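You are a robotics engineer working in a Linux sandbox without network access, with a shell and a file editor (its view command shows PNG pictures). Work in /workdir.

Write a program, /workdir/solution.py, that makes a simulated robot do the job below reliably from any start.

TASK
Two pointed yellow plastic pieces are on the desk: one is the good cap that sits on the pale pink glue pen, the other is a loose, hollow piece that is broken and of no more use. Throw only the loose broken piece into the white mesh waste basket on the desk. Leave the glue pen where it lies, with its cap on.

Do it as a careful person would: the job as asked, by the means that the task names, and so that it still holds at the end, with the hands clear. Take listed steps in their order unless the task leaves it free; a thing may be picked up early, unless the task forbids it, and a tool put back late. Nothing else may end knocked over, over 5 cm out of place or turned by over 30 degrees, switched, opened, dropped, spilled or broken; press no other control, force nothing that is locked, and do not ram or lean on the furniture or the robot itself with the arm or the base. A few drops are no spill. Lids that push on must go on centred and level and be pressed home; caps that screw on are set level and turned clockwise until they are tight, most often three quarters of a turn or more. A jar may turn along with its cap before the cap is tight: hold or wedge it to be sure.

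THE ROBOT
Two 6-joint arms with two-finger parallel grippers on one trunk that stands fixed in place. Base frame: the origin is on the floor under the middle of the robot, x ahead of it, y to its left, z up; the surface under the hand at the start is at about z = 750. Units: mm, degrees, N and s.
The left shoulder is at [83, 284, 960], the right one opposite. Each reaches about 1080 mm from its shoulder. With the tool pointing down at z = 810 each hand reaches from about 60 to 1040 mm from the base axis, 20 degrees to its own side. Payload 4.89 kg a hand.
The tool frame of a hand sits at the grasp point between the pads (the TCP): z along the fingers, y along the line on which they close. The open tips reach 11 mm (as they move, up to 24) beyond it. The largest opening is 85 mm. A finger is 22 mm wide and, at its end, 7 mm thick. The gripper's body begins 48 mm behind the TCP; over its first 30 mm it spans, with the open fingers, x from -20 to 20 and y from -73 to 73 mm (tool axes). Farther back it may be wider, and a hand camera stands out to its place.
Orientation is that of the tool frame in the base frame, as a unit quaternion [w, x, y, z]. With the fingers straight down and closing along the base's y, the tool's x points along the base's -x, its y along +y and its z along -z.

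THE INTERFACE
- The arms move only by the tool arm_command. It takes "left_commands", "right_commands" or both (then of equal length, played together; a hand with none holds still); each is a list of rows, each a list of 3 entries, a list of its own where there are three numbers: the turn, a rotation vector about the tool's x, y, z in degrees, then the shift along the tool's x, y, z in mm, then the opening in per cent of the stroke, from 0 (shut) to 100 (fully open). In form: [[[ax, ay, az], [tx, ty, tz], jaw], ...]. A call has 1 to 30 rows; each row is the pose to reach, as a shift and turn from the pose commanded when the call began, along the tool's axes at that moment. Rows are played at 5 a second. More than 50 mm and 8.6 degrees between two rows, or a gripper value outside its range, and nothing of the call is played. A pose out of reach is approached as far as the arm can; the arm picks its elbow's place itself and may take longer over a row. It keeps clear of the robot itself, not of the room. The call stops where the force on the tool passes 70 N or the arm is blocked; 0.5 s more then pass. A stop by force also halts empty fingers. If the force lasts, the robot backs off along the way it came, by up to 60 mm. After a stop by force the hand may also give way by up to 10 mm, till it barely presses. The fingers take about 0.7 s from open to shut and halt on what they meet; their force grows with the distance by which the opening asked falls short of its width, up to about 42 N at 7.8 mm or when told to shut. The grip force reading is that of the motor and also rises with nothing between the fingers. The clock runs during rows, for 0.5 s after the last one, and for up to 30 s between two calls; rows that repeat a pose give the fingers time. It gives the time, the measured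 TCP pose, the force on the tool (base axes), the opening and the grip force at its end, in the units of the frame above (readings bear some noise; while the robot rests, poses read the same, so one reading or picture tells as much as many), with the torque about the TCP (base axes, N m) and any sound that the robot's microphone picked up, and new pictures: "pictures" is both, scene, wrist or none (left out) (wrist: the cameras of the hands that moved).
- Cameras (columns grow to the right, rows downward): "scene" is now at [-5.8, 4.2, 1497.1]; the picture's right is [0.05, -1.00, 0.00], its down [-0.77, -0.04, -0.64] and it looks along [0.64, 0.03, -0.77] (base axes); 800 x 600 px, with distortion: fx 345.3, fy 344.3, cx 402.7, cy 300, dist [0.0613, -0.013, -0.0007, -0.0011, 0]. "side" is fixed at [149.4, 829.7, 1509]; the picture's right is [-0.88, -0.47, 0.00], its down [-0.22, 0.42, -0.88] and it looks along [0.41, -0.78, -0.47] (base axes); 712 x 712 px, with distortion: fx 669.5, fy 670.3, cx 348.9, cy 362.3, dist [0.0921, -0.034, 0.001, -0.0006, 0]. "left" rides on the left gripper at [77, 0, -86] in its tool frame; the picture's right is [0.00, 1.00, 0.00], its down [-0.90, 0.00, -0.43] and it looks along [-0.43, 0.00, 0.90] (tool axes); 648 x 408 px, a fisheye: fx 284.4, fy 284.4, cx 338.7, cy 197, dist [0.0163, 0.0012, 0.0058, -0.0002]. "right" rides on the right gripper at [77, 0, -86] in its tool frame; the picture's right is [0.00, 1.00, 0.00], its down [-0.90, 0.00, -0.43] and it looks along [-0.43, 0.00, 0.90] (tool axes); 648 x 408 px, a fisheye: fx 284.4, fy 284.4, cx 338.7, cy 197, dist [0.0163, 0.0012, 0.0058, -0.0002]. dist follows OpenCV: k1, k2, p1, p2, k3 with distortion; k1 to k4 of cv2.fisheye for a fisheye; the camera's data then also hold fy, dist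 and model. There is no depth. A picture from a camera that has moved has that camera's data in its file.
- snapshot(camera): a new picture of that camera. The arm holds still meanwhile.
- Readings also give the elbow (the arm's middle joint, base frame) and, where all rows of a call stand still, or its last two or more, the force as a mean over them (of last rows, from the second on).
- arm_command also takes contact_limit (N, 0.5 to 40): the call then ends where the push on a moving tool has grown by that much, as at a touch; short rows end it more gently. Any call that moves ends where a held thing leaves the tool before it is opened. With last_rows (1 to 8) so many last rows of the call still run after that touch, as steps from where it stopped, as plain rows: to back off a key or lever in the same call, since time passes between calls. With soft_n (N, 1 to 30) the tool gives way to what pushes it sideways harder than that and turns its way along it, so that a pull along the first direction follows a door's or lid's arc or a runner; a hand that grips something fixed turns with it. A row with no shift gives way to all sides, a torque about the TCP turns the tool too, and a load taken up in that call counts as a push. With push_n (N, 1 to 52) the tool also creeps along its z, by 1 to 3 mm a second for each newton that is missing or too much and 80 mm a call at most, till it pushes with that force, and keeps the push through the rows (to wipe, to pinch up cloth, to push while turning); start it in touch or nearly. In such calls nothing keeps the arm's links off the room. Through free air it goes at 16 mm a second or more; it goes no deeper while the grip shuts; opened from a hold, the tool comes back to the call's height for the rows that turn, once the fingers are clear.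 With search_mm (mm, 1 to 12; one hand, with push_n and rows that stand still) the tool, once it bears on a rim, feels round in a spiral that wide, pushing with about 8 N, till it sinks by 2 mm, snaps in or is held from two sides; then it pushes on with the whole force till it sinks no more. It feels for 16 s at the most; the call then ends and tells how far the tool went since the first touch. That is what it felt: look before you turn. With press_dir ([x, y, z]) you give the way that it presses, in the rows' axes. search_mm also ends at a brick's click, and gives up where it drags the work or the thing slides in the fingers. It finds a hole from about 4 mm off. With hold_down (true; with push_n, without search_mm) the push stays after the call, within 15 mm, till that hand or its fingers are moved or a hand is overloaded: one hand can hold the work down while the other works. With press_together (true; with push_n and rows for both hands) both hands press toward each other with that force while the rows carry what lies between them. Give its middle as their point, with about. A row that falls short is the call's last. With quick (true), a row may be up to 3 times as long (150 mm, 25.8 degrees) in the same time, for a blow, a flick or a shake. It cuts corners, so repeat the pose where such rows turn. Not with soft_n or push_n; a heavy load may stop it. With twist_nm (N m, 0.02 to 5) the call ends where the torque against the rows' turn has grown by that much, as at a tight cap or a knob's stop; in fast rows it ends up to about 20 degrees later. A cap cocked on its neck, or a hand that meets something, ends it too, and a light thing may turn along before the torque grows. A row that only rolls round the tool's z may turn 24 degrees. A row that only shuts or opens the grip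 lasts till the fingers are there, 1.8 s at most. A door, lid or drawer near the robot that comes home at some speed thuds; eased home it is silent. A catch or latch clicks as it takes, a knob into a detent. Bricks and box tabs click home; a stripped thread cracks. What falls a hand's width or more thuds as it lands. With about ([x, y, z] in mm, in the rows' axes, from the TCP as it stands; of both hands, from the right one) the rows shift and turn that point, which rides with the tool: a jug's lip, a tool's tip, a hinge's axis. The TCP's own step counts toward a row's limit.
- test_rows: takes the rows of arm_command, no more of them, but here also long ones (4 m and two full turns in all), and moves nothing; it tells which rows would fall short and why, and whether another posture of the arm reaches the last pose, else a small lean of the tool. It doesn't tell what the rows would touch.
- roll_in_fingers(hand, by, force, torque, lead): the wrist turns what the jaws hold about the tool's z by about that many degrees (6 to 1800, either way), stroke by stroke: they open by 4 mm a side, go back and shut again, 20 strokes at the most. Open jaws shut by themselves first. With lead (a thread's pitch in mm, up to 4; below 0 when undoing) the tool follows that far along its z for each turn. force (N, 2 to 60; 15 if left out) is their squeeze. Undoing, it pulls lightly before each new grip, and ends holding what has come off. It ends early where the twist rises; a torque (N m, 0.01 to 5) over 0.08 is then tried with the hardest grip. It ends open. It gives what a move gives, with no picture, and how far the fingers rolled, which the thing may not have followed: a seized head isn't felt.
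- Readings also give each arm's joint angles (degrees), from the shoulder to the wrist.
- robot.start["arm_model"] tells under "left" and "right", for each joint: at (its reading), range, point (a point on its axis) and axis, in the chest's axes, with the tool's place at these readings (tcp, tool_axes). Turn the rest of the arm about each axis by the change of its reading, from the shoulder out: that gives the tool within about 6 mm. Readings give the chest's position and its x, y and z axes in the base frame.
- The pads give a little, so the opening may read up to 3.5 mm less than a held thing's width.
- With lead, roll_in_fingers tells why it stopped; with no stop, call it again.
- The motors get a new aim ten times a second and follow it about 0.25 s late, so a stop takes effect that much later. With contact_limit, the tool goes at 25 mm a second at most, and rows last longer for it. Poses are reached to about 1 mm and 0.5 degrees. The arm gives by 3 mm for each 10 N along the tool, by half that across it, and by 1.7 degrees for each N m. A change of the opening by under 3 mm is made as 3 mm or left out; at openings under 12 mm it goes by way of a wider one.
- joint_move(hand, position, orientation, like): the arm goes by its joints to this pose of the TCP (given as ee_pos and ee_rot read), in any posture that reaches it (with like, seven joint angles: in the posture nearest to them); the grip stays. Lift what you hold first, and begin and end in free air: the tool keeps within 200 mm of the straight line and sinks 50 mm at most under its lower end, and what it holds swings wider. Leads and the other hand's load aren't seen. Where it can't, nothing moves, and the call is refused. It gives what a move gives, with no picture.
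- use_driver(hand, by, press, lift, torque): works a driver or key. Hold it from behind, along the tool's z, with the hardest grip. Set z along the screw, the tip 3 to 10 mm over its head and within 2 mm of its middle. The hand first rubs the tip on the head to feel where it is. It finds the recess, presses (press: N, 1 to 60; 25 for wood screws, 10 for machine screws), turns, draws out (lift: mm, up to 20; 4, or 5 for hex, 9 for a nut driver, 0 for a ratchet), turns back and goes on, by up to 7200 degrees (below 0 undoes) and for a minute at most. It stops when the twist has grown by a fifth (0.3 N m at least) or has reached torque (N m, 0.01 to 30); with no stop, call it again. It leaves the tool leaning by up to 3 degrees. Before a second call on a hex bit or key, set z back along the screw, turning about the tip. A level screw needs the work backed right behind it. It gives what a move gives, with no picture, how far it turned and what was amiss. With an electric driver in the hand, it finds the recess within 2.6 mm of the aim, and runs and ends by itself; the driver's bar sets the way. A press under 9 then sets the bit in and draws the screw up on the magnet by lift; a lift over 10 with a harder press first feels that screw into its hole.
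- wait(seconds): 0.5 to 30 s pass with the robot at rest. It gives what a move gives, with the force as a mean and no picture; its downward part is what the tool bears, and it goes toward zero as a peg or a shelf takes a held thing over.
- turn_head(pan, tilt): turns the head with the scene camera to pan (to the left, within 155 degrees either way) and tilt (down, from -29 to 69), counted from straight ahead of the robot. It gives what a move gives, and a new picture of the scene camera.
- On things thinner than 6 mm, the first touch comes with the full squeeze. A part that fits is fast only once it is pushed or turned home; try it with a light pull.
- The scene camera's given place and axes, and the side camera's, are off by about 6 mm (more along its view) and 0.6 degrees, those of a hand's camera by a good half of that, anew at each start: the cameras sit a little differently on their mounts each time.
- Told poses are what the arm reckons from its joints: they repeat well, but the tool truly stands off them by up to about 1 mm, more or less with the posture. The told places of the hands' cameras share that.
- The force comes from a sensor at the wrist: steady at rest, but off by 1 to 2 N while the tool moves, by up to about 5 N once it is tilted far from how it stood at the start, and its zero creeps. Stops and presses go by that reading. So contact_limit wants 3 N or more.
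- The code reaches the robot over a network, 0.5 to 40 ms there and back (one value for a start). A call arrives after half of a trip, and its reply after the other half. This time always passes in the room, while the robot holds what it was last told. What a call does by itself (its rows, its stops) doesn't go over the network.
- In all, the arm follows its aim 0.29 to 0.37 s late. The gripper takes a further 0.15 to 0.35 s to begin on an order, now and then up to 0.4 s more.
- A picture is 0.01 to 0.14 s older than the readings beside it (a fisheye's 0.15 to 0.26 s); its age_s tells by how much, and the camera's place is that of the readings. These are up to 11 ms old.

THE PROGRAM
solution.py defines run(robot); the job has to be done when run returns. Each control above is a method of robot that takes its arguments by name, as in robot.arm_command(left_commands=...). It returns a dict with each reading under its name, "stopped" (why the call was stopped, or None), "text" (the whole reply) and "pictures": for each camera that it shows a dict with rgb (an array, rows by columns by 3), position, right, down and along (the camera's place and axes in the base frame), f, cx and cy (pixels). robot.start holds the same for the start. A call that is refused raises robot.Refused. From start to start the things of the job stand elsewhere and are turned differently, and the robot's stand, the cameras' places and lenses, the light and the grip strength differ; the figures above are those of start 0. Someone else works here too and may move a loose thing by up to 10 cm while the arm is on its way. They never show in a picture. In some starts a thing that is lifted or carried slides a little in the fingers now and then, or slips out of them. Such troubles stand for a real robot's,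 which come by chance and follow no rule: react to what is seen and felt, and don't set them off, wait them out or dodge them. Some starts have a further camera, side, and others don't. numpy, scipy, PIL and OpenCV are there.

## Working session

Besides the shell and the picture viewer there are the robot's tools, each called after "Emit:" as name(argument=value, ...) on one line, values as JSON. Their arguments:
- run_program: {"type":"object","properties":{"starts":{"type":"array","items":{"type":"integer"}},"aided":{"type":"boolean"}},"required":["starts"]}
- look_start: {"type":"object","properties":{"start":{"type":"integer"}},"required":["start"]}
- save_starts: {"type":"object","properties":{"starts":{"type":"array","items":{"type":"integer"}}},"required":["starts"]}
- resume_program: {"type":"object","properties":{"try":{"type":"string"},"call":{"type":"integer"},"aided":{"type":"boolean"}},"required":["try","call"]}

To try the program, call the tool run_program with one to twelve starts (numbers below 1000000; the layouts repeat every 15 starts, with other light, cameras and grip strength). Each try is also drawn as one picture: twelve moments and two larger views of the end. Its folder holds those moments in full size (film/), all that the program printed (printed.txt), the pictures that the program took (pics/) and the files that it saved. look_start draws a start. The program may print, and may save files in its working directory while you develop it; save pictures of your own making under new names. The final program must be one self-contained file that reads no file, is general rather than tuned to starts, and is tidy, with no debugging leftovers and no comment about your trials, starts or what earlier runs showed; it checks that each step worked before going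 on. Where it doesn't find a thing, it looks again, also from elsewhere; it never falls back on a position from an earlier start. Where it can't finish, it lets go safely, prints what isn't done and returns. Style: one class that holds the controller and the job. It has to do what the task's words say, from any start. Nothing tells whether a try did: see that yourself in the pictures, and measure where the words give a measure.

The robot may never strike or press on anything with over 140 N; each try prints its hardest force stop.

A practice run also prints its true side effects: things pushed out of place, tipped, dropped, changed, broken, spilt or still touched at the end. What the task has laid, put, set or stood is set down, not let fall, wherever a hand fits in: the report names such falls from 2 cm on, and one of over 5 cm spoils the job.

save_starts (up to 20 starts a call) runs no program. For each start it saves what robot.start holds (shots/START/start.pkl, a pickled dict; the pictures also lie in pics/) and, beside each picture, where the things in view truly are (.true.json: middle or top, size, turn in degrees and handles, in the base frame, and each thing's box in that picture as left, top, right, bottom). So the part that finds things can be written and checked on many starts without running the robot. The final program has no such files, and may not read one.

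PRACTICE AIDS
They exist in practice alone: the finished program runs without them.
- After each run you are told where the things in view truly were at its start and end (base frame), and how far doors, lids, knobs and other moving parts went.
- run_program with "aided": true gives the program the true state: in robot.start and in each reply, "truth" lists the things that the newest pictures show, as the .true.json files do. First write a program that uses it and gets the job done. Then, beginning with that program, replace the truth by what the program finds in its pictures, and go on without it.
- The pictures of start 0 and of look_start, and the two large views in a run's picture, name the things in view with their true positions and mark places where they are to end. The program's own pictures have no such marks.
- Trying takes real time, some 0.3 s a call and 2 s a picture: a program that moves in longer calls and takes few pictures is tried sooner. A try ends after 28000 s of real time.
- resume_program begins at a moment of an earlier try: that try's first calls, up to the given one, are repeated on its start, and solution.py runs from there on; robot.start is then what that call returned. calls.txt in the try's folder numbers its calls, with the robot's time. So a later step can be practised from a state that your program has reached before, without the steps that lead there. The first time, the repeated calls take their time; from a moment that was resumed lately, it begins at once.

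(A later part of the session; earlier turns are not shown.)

Emit:
run_program(starts=[0], aided=true)

```text
start 0: the program ran to its end; ended at 14 s after 9 calls; force stops 0; side effects: none; picture: runs/002_start0/film.png
truly, at the start (base frame, mm): empty tool sheath middle [816.0, 338.0, 754.0], turned -55.0 degrees; waste paper basket middle [474.0, 44.0, 895.0], turned 88.0 degrees; glue pen middle [848.0, 350.0, 757.0], turned -147.0 degrees
truly, at the end (base frame, mm): empty tool sheath middle [806.0, 309.0, 754.0], turned -55.0 degrees; waste paper basket middle [474.0, 44.0, 895.0], turned 88.0 degrees; glue pen middle [848.0, 350.0, 757.0], turned -147.0 degrees; bottle lid middle [1002.0, 337.0, 916.0], turned -90.0 degrees; foam tape roll middle [917.0, 354.0, 771.0], turned -50.0 degrees; glue pen cap middle [877.0, 306.0, 757.0], turned -147.0 degrees; drink bottle middle [1002.0, 337.0, 830.0], turned -90.0 degrees; tape runner middle [728.0, 378.0, 761.0], turned -93.0 degrees; dotted washi tape strip middle [859.0, 396.0, 750.0], its own corners [[844.0, 406.0, 750.0], [841.0, 391.0, 750.0], [875.0, 386.0, 750.0], [877.0, 401.0, 750.0]], 100% lying open; double-sided tape roll middle [788.0, 228.0, 756.0], turned -90.0 degrees; word label die-cut middle [805.0, 465.0, 750.0], turned -90.0 degrees; tape runner roller middle [673.0, 381.0, 761.0], turned to -0.0 degrees (shut 0.0, open 360.0); cellophane sleeve middle [851.0, 465.0, 750.0], its own corners [[801.0, 523.0, 750.0], [787.0, 424.0, 750.0], [901.0, 408.0, 750.0], [915.0, 507.0, 750.0]], 100% lying open; scalloped circle die-cut middle [890.0, 456.0, 750.0], turned -90.0 degrees; floral card middle [920.0, 218.0, 751.0], its own corners [[884.0, 271.0, 751.0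], [860.0, 198.0, 751.0], [956.0, 166.0, 751.0], [981.0, 238.0, 751.0]], 100% lying open; brayer roller middle [675.0, 205.0, 758.0], turned -90.0 degrees
truly, parts that move: tape runner roller turns from 0 (shut) to 360 (open) degrees: -0 at the start, -0 to -0 on the way, -0 at the end; brayer drum turns from 0 (shut) to 360 (open) degrees: -0 at the start, -0 to -0 on the way, -0 at the end
], [0.0, 1.0, 0.0], [0.0, 0.0, 1.0]]
head pan, tilt: [3.0, 50.4]
[np.float64(816.0), np.float64(338.0), 830] time: 10.8
left_ee_pos: [815.5, 338.4, 829.8]
left_ee_rot: [0.002, 0.463, 0.886, 0.0]
left_ft_force: [-0.3, 0.5, 0.0]
left_moment: [-0.08, -0.03, 0.0]
left_opening: 38.9
left_grasp_force: 0.1
left_joint angles: [-4.0, 45.4, 0.0, 73.1, 118.7, 89.9, -59.2]
left_elbow: [362.0, 434.1, 1257.9]
right_ee_pos: [382.2, -65.8, 1231.0]
right_ee_rot: [0.0, 0.0, 1.0, 0.001]
right_ft_force: [-0.2, -0.3, -0.2]
right_moment: [0.04, -0.01, -0.01]
right_opening: 85.2
right_grasp_force: 0.0
right_joint angles: [31.4, -3.0, 0.0, 80.0, 77.0, 90.0, 31.5]
right_elbow: [37.0, -426.1, 1384.1]
left joints allow a turn about the tool's z of: [110.0, -230.0]
chest position: [-0.1, 0.0, 959.9]
chest axes: [[1.0, 0.0, 0.0], [0.0, 1.0, 0.0], [0.0, 0.0, 1.0]]
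head pan, tilt: [3.0, 50.4]
[np.float64(816.0), np.float64(338.0), 800] time: 12.1
left_ee_pos: [816.2, 338.4, 800.5]
left_ee_rot: [0.002, 0.463, 0.886, 0.0]
left_ft_force: [-0.1, 0.2, -0.2]
left_moment: [-0.02, 0.0, -0.01]
left_opening: 33.6
left_grasp_force: 0.0
left_joint angles: [-4.0, 47.5, 0.0, 74.0, 121.7, 89.9, -59.2]
left_elbow: [373.0, 435.1, 1247.1]
right_ee_pos: [382.1, -65.8, 1231.1]
right_ee_rot: [0.0, 0.0, 1.0, 0.001]
right_ft_force: [0.0, -0.1, 0.0]
right_moment: [0.0, 0.03, -0.01]
right_opening: 85.2
right_grasp_force: 0.1
right_joint angles: [31.4, -3.0, 0.0, 80.0, 77.0, 90.0, 31.5]
right_elbow: [37.0, -426.1, 1384.1]
left joints allow a turn about the tool's z of: [110.0, -230.0]
chest position: [-0.1, 0.0, 959.9]
chest axes: [[1.0, 0.0, 0.0001], [0.0, 1.0, 0.0], [-0.0001, 0.0, 1.0]]
head pan, tilt: [3.0, 50.4]
[np.float64(816.0), np.float64(338.0), 1000] time: 14.0
left_ee_pos: [816.1, 338.1, 1000.1]
left_ee_rot: [0.002, 0.462, 0.887, 0.001]
left_ft_force: [-0.4, 0.2, -0.5]
left_moment: [-0.05, -0.07, 0.0]
left_opening: 0.0
left_grasp_force: 33.2
left_joint angles: [-4.0, 37.6, 0.0, 60.5, 98.3, 89.9, -59.2]
left_elbow: [318.9, 431.1, 1296.7]
right_ee_pos: [382.1, -65.8, 1231.0]
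right_ee_rot: [0.0, 0.0, 1.0, 0.001]
right_ft_force: [-0.2, 0.0, 0.2]
right_moment: [0.0, -0.01, -0.01]
right_opening: 85.2
right_grasp_force: 0.0
right_joint angles: [31.4, -3.0, 0.0, 80.0, 77.0, 90.0, 31.5]
right_elbow: [37.0, -426.1, 1384.1]
left joints allow a turn about the tool's z of: [110.0, -230.0]
chest position: [-0.1, 0.0, 959.9]
chest axes: [[1.0, 0.0, 0.0], [0.0, 1.0, 0.0], [0.0, 0.0, 1.0]]
head pan, tilt: [3.0, 50.4]
```

View /workdir/pics/z.png

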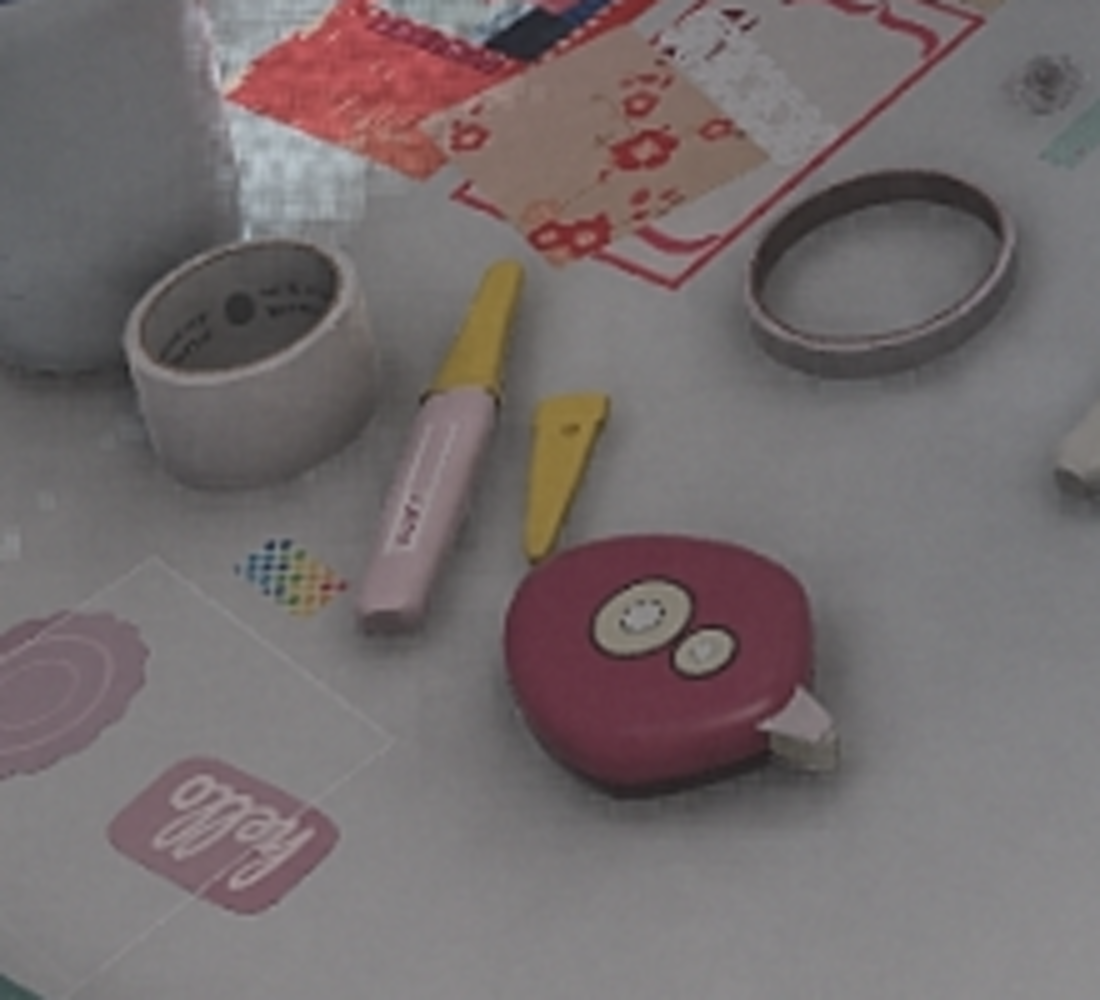

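```bash
cd /workdir; ls runs/002_start0 runs/002_start0/*/; cat runs/002_start0/calls.txt; head -c 3000 runs/002_start0/printed.txt; python -c "
import cv2,numpy as np,glob
f=sorted(glob.glob('runs/002_start0/pics/*left.png'))
print(f)
ims=[cv2.imread(x) for x in f]
while len(ims)%2: ims.append(ims[0]*0)
cv2.imwrite('pics/z.png',np.vstack([np.hstack(ims[i:i+2]) for i in range(0,len(ims),2)]))"
```

```text
runs/002_start0:
calls.txt
film
film.png
pics
printed.txt
solution.py

runs/002_start0/film/:
00_0s.png
01_0s.png
02_6s.png
03_6s.png
04_6s.png
05_6s.png
06_9s.png
07_9s.png
08_9s.png
09_9s.png
10_14s.png
11_14s.png

runs/002_start0/pics/:
000_left.json
000_left.png
000_right.json
000_right.png
000_scene.json
000_scene.png
000_side.json
000_side.png
001_left.json
001_left.png
002_left.json
002_left.png
003_left.json
003_left.png
005_left.json
005_left.png
005_scene.json
005_scene.png
006_left.json
006_left.png
007_side.json
007_side.png
008_left.json
008_left.png
009_side.json
009_side.png
010_left.json
010_left.png
1 2.5 s arm_command
2 4.3 s arm_command
3 6.2 s arm_command
4 9.5 s arm_command
5 10.8 s arm_command
6 10.8 s snapshot
7 12.1 s arm_command
8 12.1 s snapshot
9 14.0 s arm_command
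[{'name': 'empty tool sheath', 'centre': [816.0, 338.0, 754.0], 'size': [59.0, 21.0, 9.0], 'yaw': -55.0, 'tilt': 0, 'foot_top_z': [750.0, 759.0]}, {'name': 'waste paper basket', 'centre': [474.0, 44.0, 895.0], 'size': [260.0, 260.0, 290.0], 'yaw': 88.0, 'tilt': 0, 'foot_top_z': [750.0, 1040.0]}, {'name': 'glue pen', 'centre': [848.0, 350.0, 757.0], 'size': [15.0, 23.0, 120.0], 'yaw': -147.0, 'tilt': 90, 'foot_top_z': [750.0, 765.0]}]
[np.float64(716.0), np.float64(338.0), 1150] time: 2.5
left_ee_pos: [715.8, 338.3, 1149.7]
left_ee_rot: [-0.001, 0.0, 1.0, 0.0]
left_ft_force: [0.0, 0.2, -0.2]
left_moment: [-0.03, 0.0, -0.01]
left_opening: 85.2
left_grasp_force: 0.1
left_joint angles: [-4.6, 21.7, 0.0, 62.9, 84.5, 90.0, -4.6]
left_elbow: [217.0, 426.1, 1355.0]
right_ee_pos: [382.3, -65.8, 1231.0]
right_ee_rot: [0.0, 0.0, 1.0, 0.001]
right_ft_force: [-0.2, -0.1, 0.2]
right_moment: [0.02, -0.01, -0.01]
right_opening: 85.2
right_grasp_force: 0.1
right_joint angles: [31.4, -3.0, 0.0, 80.0, 77.0, 90.0, 31.5]
right_elbow: [37.0, -426.1, 1384.1]
left joints allow a turn about the tool's z of: [170.0, -180.0]
chest position: [-0.0, 0.1, 959.9]
chest axes: [[1.0, -0.0001, 0.0], [0.0001, 1.0, -0.0001], [0.0, 0.0001, 1.0]]
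head pan, tilt: [3.0, 50.4]
[np.float64(786.0), np.float64(338.0), 1000] time: 4.3
left_ee_pos: [786.0, 337.8, 1000.0]
left_ee_rot: [0.0, 0.0, 1.0, 0.0]
left_ft_force: [-0.1, 0.1, -0.1]
left_moment: [-0.03, -0.02, -0.02]
left_opening: 85.2
left_grasp_force: 0.0
left_joint angles: [-4.1, 33.2, 0.0, 67.5, 100.8, 90.0, -4.1]
left_elbow: [293.0, 430.0, 1315.1]
right_ee_pos: [382.2, -65.8, 1231.0]
right_ee_rot: [0.0, 0.0, 1.0, 0.001]
right_ft_force: [-0.2, -0.1, 0.0]
right_moment: [0.0, -0.02, -0.01]
right_opening: 85.2
right_grasp_force: 0.1
right_joint angles: [31.4, -3.0, 0.0, 80.0, 77.0, 90.0, 31.5]
right_elbow: [37.0, -426.1, 1384.1]
left joints allow a turn about the tool's z of: [170.0, -180.0]
chest position: [-0.1, 0.0, 959.9]
chest axes: [[1.0, 0.0, 0.0], [0.0, 1.0, 0.0], [0.0, 0.0, 1.0]]
head pan, tilt: [3.0, 50.4]
[np.float64(816.0), np.float64(338.0), 900] time: 6.2
left_ee_pos: [816.1, 337.5, 900.1]
left_ee_rot: [0.0, -0.301, 0.954, 0.0]
left_ft_force: [-0.2, 0.1, 0.0]
left_moment: [-0.03, -0.03, 0.0]
left_opening: 85.2
left_grasp_force: 0.2
left_joint angles: [-3.9, 41.5, 0.0, 68.9, 110.4, 90.0, 31.1]
left_elbow: [341.0, 432.1, 1279.0]
right_ee_pos: [382.1, -65.8, 1231.1]
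right_ee_rot: [0.0, 0.0, 1.0, 0.001]
right_ft_force: [0.1, -0.2, 0.2]
right_moment: [0.03, 0.03, -0.01]
right_opening: 85.2
right_grasp_force: 0.2
right_joint angles: [31.4, -3.0, 0.0, 80.0, 77.0, 90.0, 31.5]
right_elbow: [37.0, -426.1, 1384.1]
left joints allow a turn about the tool's z of: [200.0, -140.0]
chest position: [-0.1, 0.0, 959.9]
chest axes: [[1.0, 0.0, 0.0001], [0.0, 1.0, 0.0], [-0.0001, 0.0, 1.0]]
head pan, tilt: [3.0, 50.4]
[np.float64(816.0), np.float64(338.0), 900] time: 9.5
left_ee_pos: [816.1, 338.0, 900.2]
left_ee_rot: [0.0, 0.463, 0.886, -0.00['runs/002_start0/pics/000_left.png', 'runs/002_start0/pics/001_left.png', 'runs/002_start0/pics/002_left.png', 'runs/002_start0/pics/003_left.png', 'runs/002_start0/pics/005_left.png', 'runs/002_start0/pics/006_left.png', 'runs/002_start0/pics/008_left.png', 'runs/002_start0/pics/010_left.png']
```

View /workdir/pics/z.png

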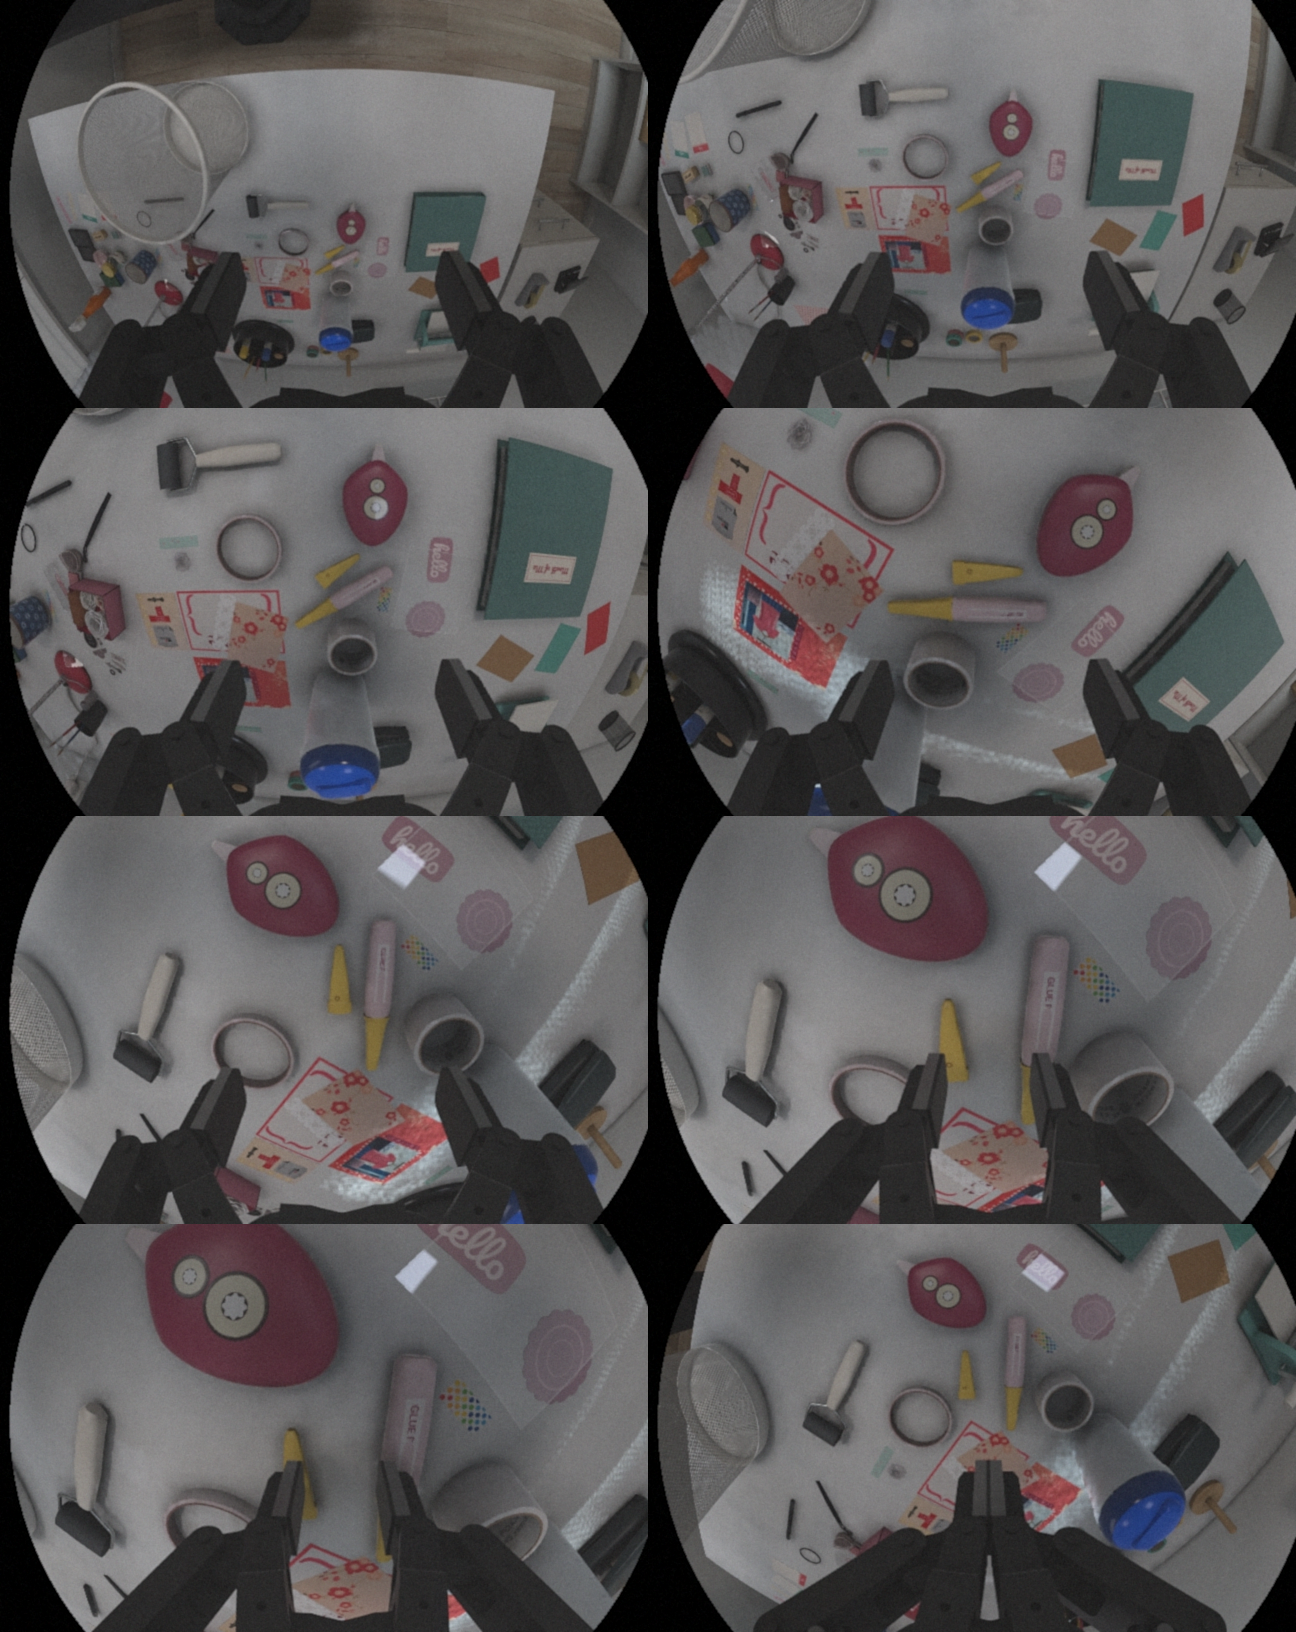

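View /workdir/runs/002_start0/film.png

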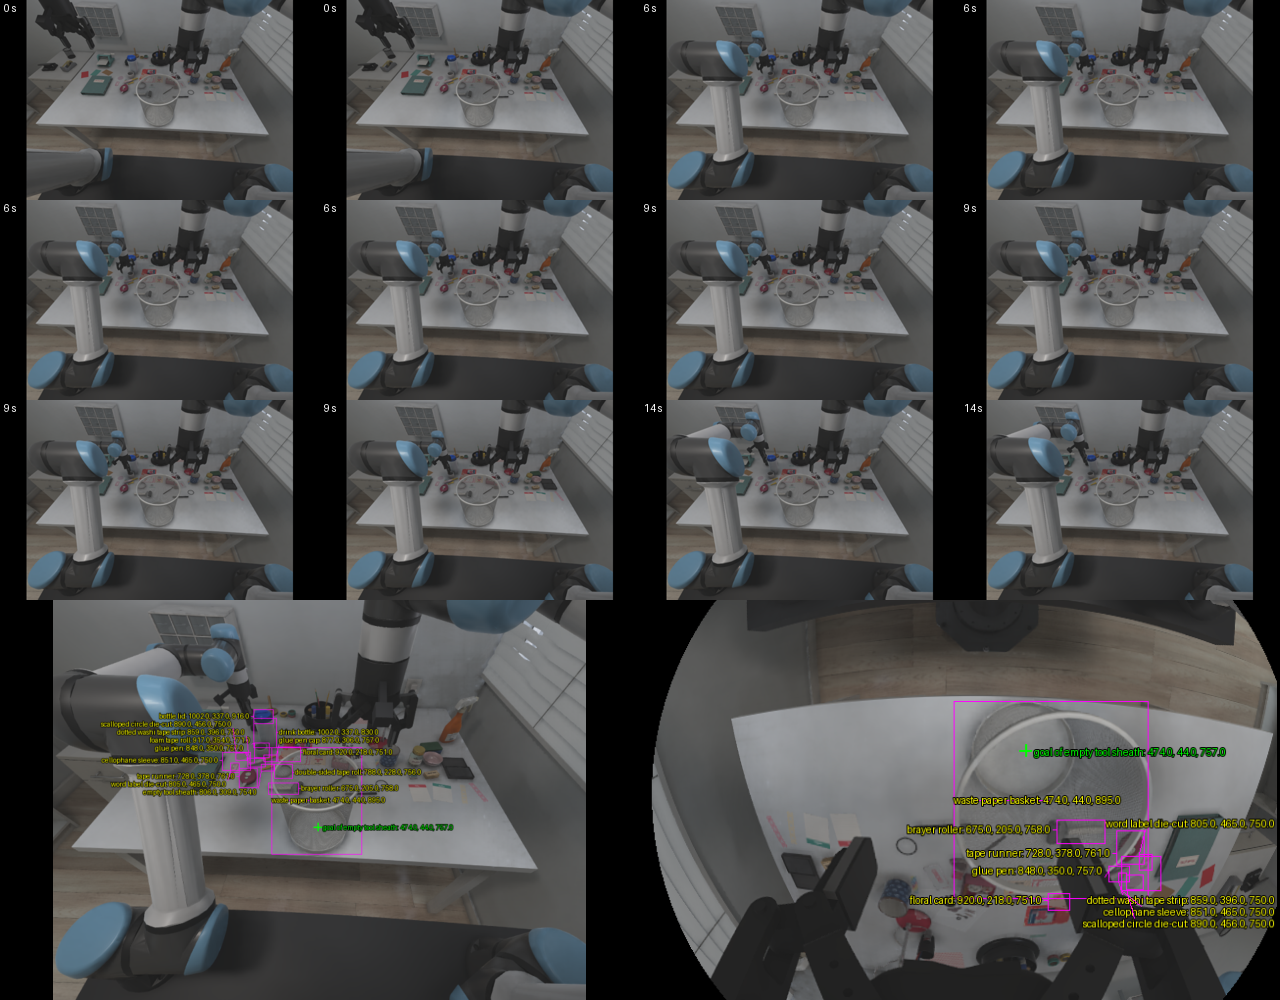

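```bash
cd /workdir; mkdir -p dev; cat > dev/geo.py <<'E'
import numpy as np, cv2, json
def load(path):
    d=json.load(open(path[:-4]+'.json'))
    for k in ('position','right','down','along','dist'): d[k]=np.array(d[k],float)
    d['rgb']=cv2.imread(path)[:,:,::-1].copy()
    return d
def project(c,P):
    d=P-c['position']; x,y,z=d@c['right'],d@c['down'],d@c['along']; k=c['dist']
    if c['model']=='fisheye':
        r=np.hypot(x,y)+1e-9; t=np.arctan2(r,z); t2=t*t
        s=t*(1+t2*(k[0]+t2*(k[1]+t2*(k[2]+t2*k[3]))))/r
        u,v=x*s,y*s
    else:
        x=x/z;y=y/z;r2=x*x+y*y;g=1+r2*(k[0]+r2*(k[1]+r2*k[4]))
        u=x*g+2*k[2]*x*y+k[3]*(r2+2*x*x); v=y*g+k[2]*(r2+2*y*y)+2*k[3]*x*y
    return np.stack([c['cx']+c['f']*u,c['cy']+c['fy']*v],-1)
def ortho(c,ctr,half,res,z,yaw=0):
    a=np.arange(-half,half+1e-6,res); A,B=np.meshgrid(a,a)
    cs,sn=np.cos(np.radians(yaw)),np.sin(np.radians(yaw))
    P=np.stack([ctr[0]+A*cs+B*sn,ctr[1]+A*sn-B*cs,np.full_like(A,z)],-1)
    uv=project(c,P).astype(np.float32)
    return cv2.remap(c['rgb'],uv[...,0],uv[...,1],cv2.INTER_CUBIC)
E
python -c "
import sys; sys.path.insert(0,'dev')
from geo import *
o=[]
for n in ('002','003','005','006'):
    c=load(f'runs/002_start0/pics/{n}_left.png')
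    im=ortho(c,(816,338),80,0.2,757,-55)[:,:,::-1].copy()
    im=cv2.convertScaleAbs(im,alpha=1.5)
    for k in range(0,801,50):
        cv2.line(im,(k,0),(k,8),(0,255,0),1); cv2.line(im,(0,k),(8,k),(0,255,0),1)
    cv2.drawMarker(im,(400,400),(0,0,255))
    o.append(im[100:650])
cv2.imwrite('pics/z.png',np.vstack([np.hstack(o[:2]),np.hstack(o[2:])]))
a=cv2.imread('runs/002_start0/pics/008_left.png')[180:408,200:480]
b=cv2.imread('runs/002_start0/pics/010_left.png')[180:408,200:480]
cv2.imwrite('pics/z2.png',cv2.convertScaleAbs(cv2.resize(np.hstack([a,b]),None,fx=3,fy=3,interpolation=cv2.INTER_CUBIC),alpha=1.7))
"
```

```text
(no output)
```

View /workdir/pics/z.png

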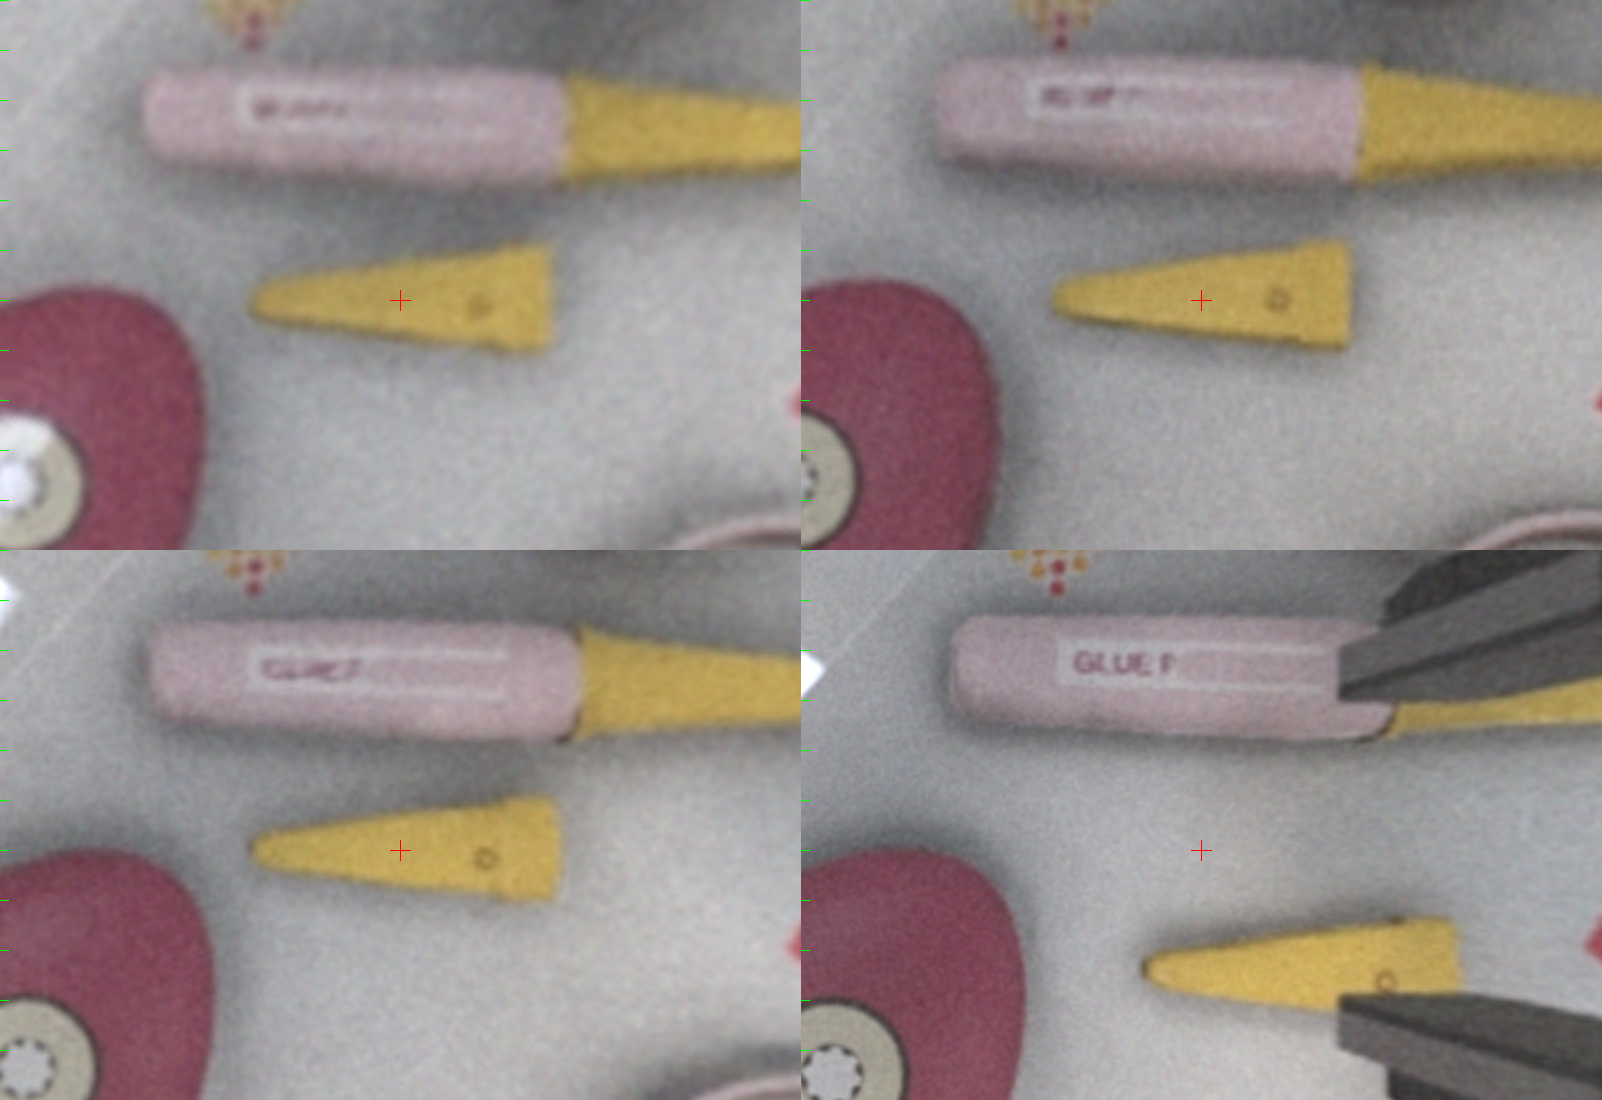

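View /workdir/pics/z2.png

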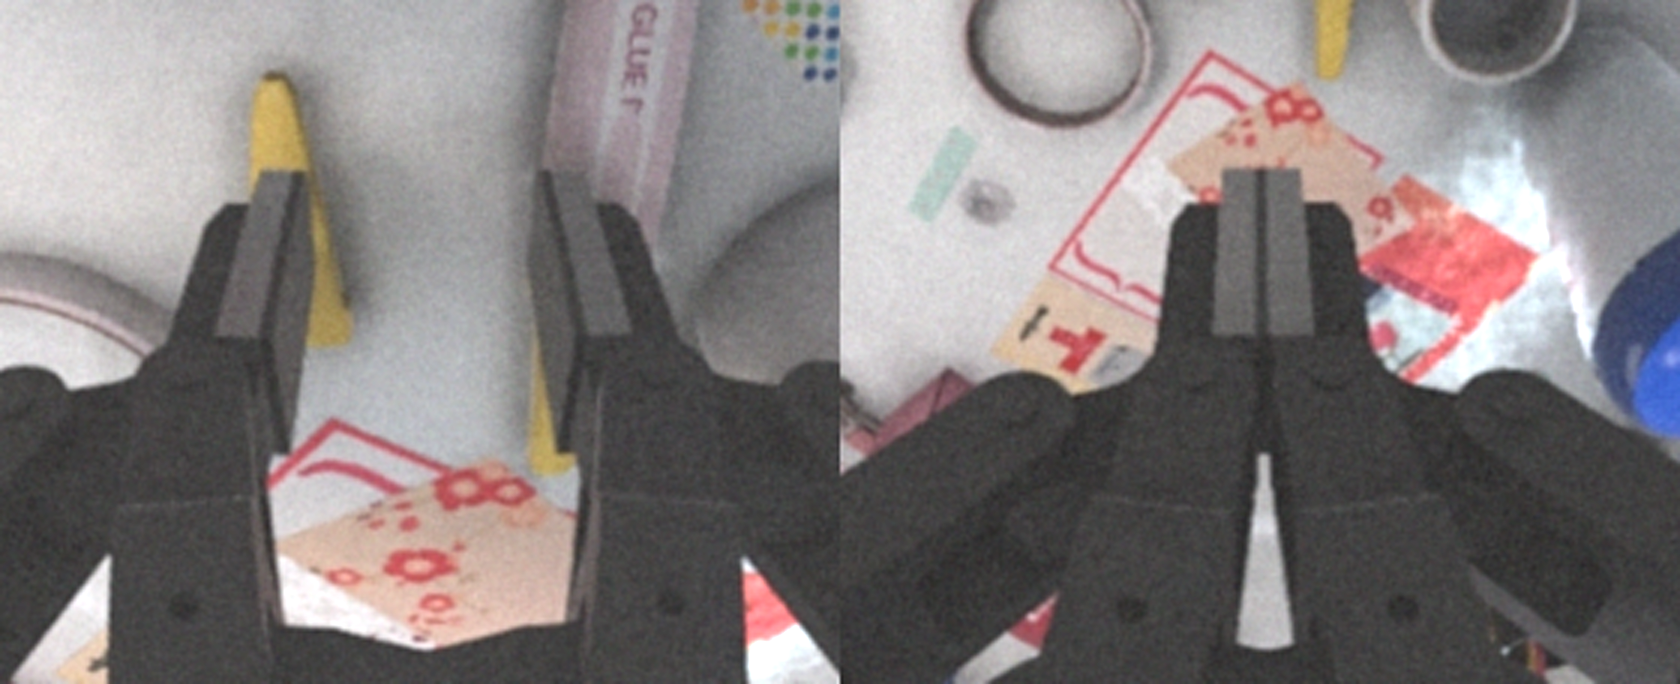

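```bash
cd /workdir; cat > solution.py <<'E'
import numpy as np, pickle, json
from scipy.spatial.transform import Rotation as Rot
def rot(q): return Rot.from_quat([q[1],q[2],q[3],q[0]])
def down(yaw,lean=0): return Rot.from_euler('z',yaw,degrees=True)*Rot.from_euler('y',180+lean,degrees=True)
class J:
    def __init__(s,r):
        s.r=r; s.last=r.start; s.T={}; s.log=[]
        s.p={h:np.array(r.start[h+'_ee_pos']) for h in('left','right')}; s.R={h:rot(r.start[h+'_ee_rot']) for h in('left','right')}; s.jaw={'left':100,'right':100}
        s.note('start')
    def note(s,tag):
        for t in s.last.get('truth') or []: s.T[t['name']]=t
        L=s.last
        print(tag,L['time'],L['left_ee_pos'],L['left_ft_force'],L['left_opening'],L['left_grasp_force'],L['stopped'],s.T['empty tool sheath']['centre'],s.T['empty tool sheath']['yaw'],s.T['waste paper basket']['centre'], [l for l in L['text'].split('\n') if not l.startswith(('left','right','chest','head','time'))])
        s.log.append(dict(tag=tag,T=dict(s.T),**{k:v for k,v in L.items() if k!='pictures'},pics={c:{a:b for a,b in p.items() if a!='rgb'} for c,p in (L.get('pictures') or {}).items()}))
        pickle.dump(s.log,open('log.pkl','wb'))
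    def move(s,tag,p=None,R=None,jaw=None,step=40,h='left',hold=1,**kw):
        p=s.p[h] if p is None else p
        R=s.R[h] if R is None else R; jaw=s.jaw[h] if jaw is None else jaw
        d=s.R[h].inv().apply(np.array(p)-s.p[h]); w=(s.R[h].inv()*R).as_rotvec(degrees=True)
        n=int(max(1,np.ceil(np.linalg.norm(d)/step),np.ceil(np.linalg.norm(w)/8)))
        rows=[[(w*k/n).tolist(),(d*k/n).tolist(),jaw] for k in range(1,n+1)]
        rows+=[rows[-1]]*hold
        s.last=s.r.arm_command(**{h+'_commands':rows},**kw)
        s.p[h]=np.array(p,float); s.R[h]=R; s.jaw[h]=jaw
        if s.last['stopped']: s.p[h]=np.array(s.last[h+'_ee_pos'])
        s.note(tag)
        return s.last
def run(robot):
    j=J(robot)
    j.move('aside',[380,-480,1250],h='right',pictures='both')
    S=lambda:np.array(j.T['empty tool sheath']['centre'])
    j.move('over',[680,300,1130],down(0),pictures='wrist')
    def g():
        y=j.T['empty tool sheath']['yaw']; u=np.array([np.cos(np.radians(y)),np.sin(np.radians(y)),0])
        return S()+u*16,y,u
    c,y,u=g()
    j.move('near',[c[0],c[1],920],down(y),pictures='wrist')
    for k in range(3):
        c,y,u=g()
        j.move('hover',[c[0],c[1],820],down(y),jaw=33,pictures='wrist')
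        if np.linalg.norm(g()[0]-c)<1.5: break
    j.move('low',[c[0],c[1],795],down(y),jaw=33,pictures='wrist')
    j.move('touch',[c[0],c[1],768],step=4,contact_limit=4)
    j.move('up',j.p['left']+[0,0,2])
    j.move('shut',jaw=19,hold=2,pictures='wrist')
    j.move('lift',[c[0],c[1],830],step=20,pictures='wrist')
    j.move('rise',[c[0]-50,c[1],1120],down(0),pictures='wrist')
    b=j.T['waste paper basket']['centre']
    j.move('carry',[b[0]+20,b[1],1120],down(0),pictures='both')
    b=j.T['waste paper basket']['centre']
    j.move('in',[b[0]+10,b[1],980],down(0),pictures='wrist')
    j.move('open',jaw=50,hold=3,pictures='wrist')
    j.move('out',[b[0]+50,b[1],1120],jaw=100,pictures='both')
E
```

```text
(no output)
```

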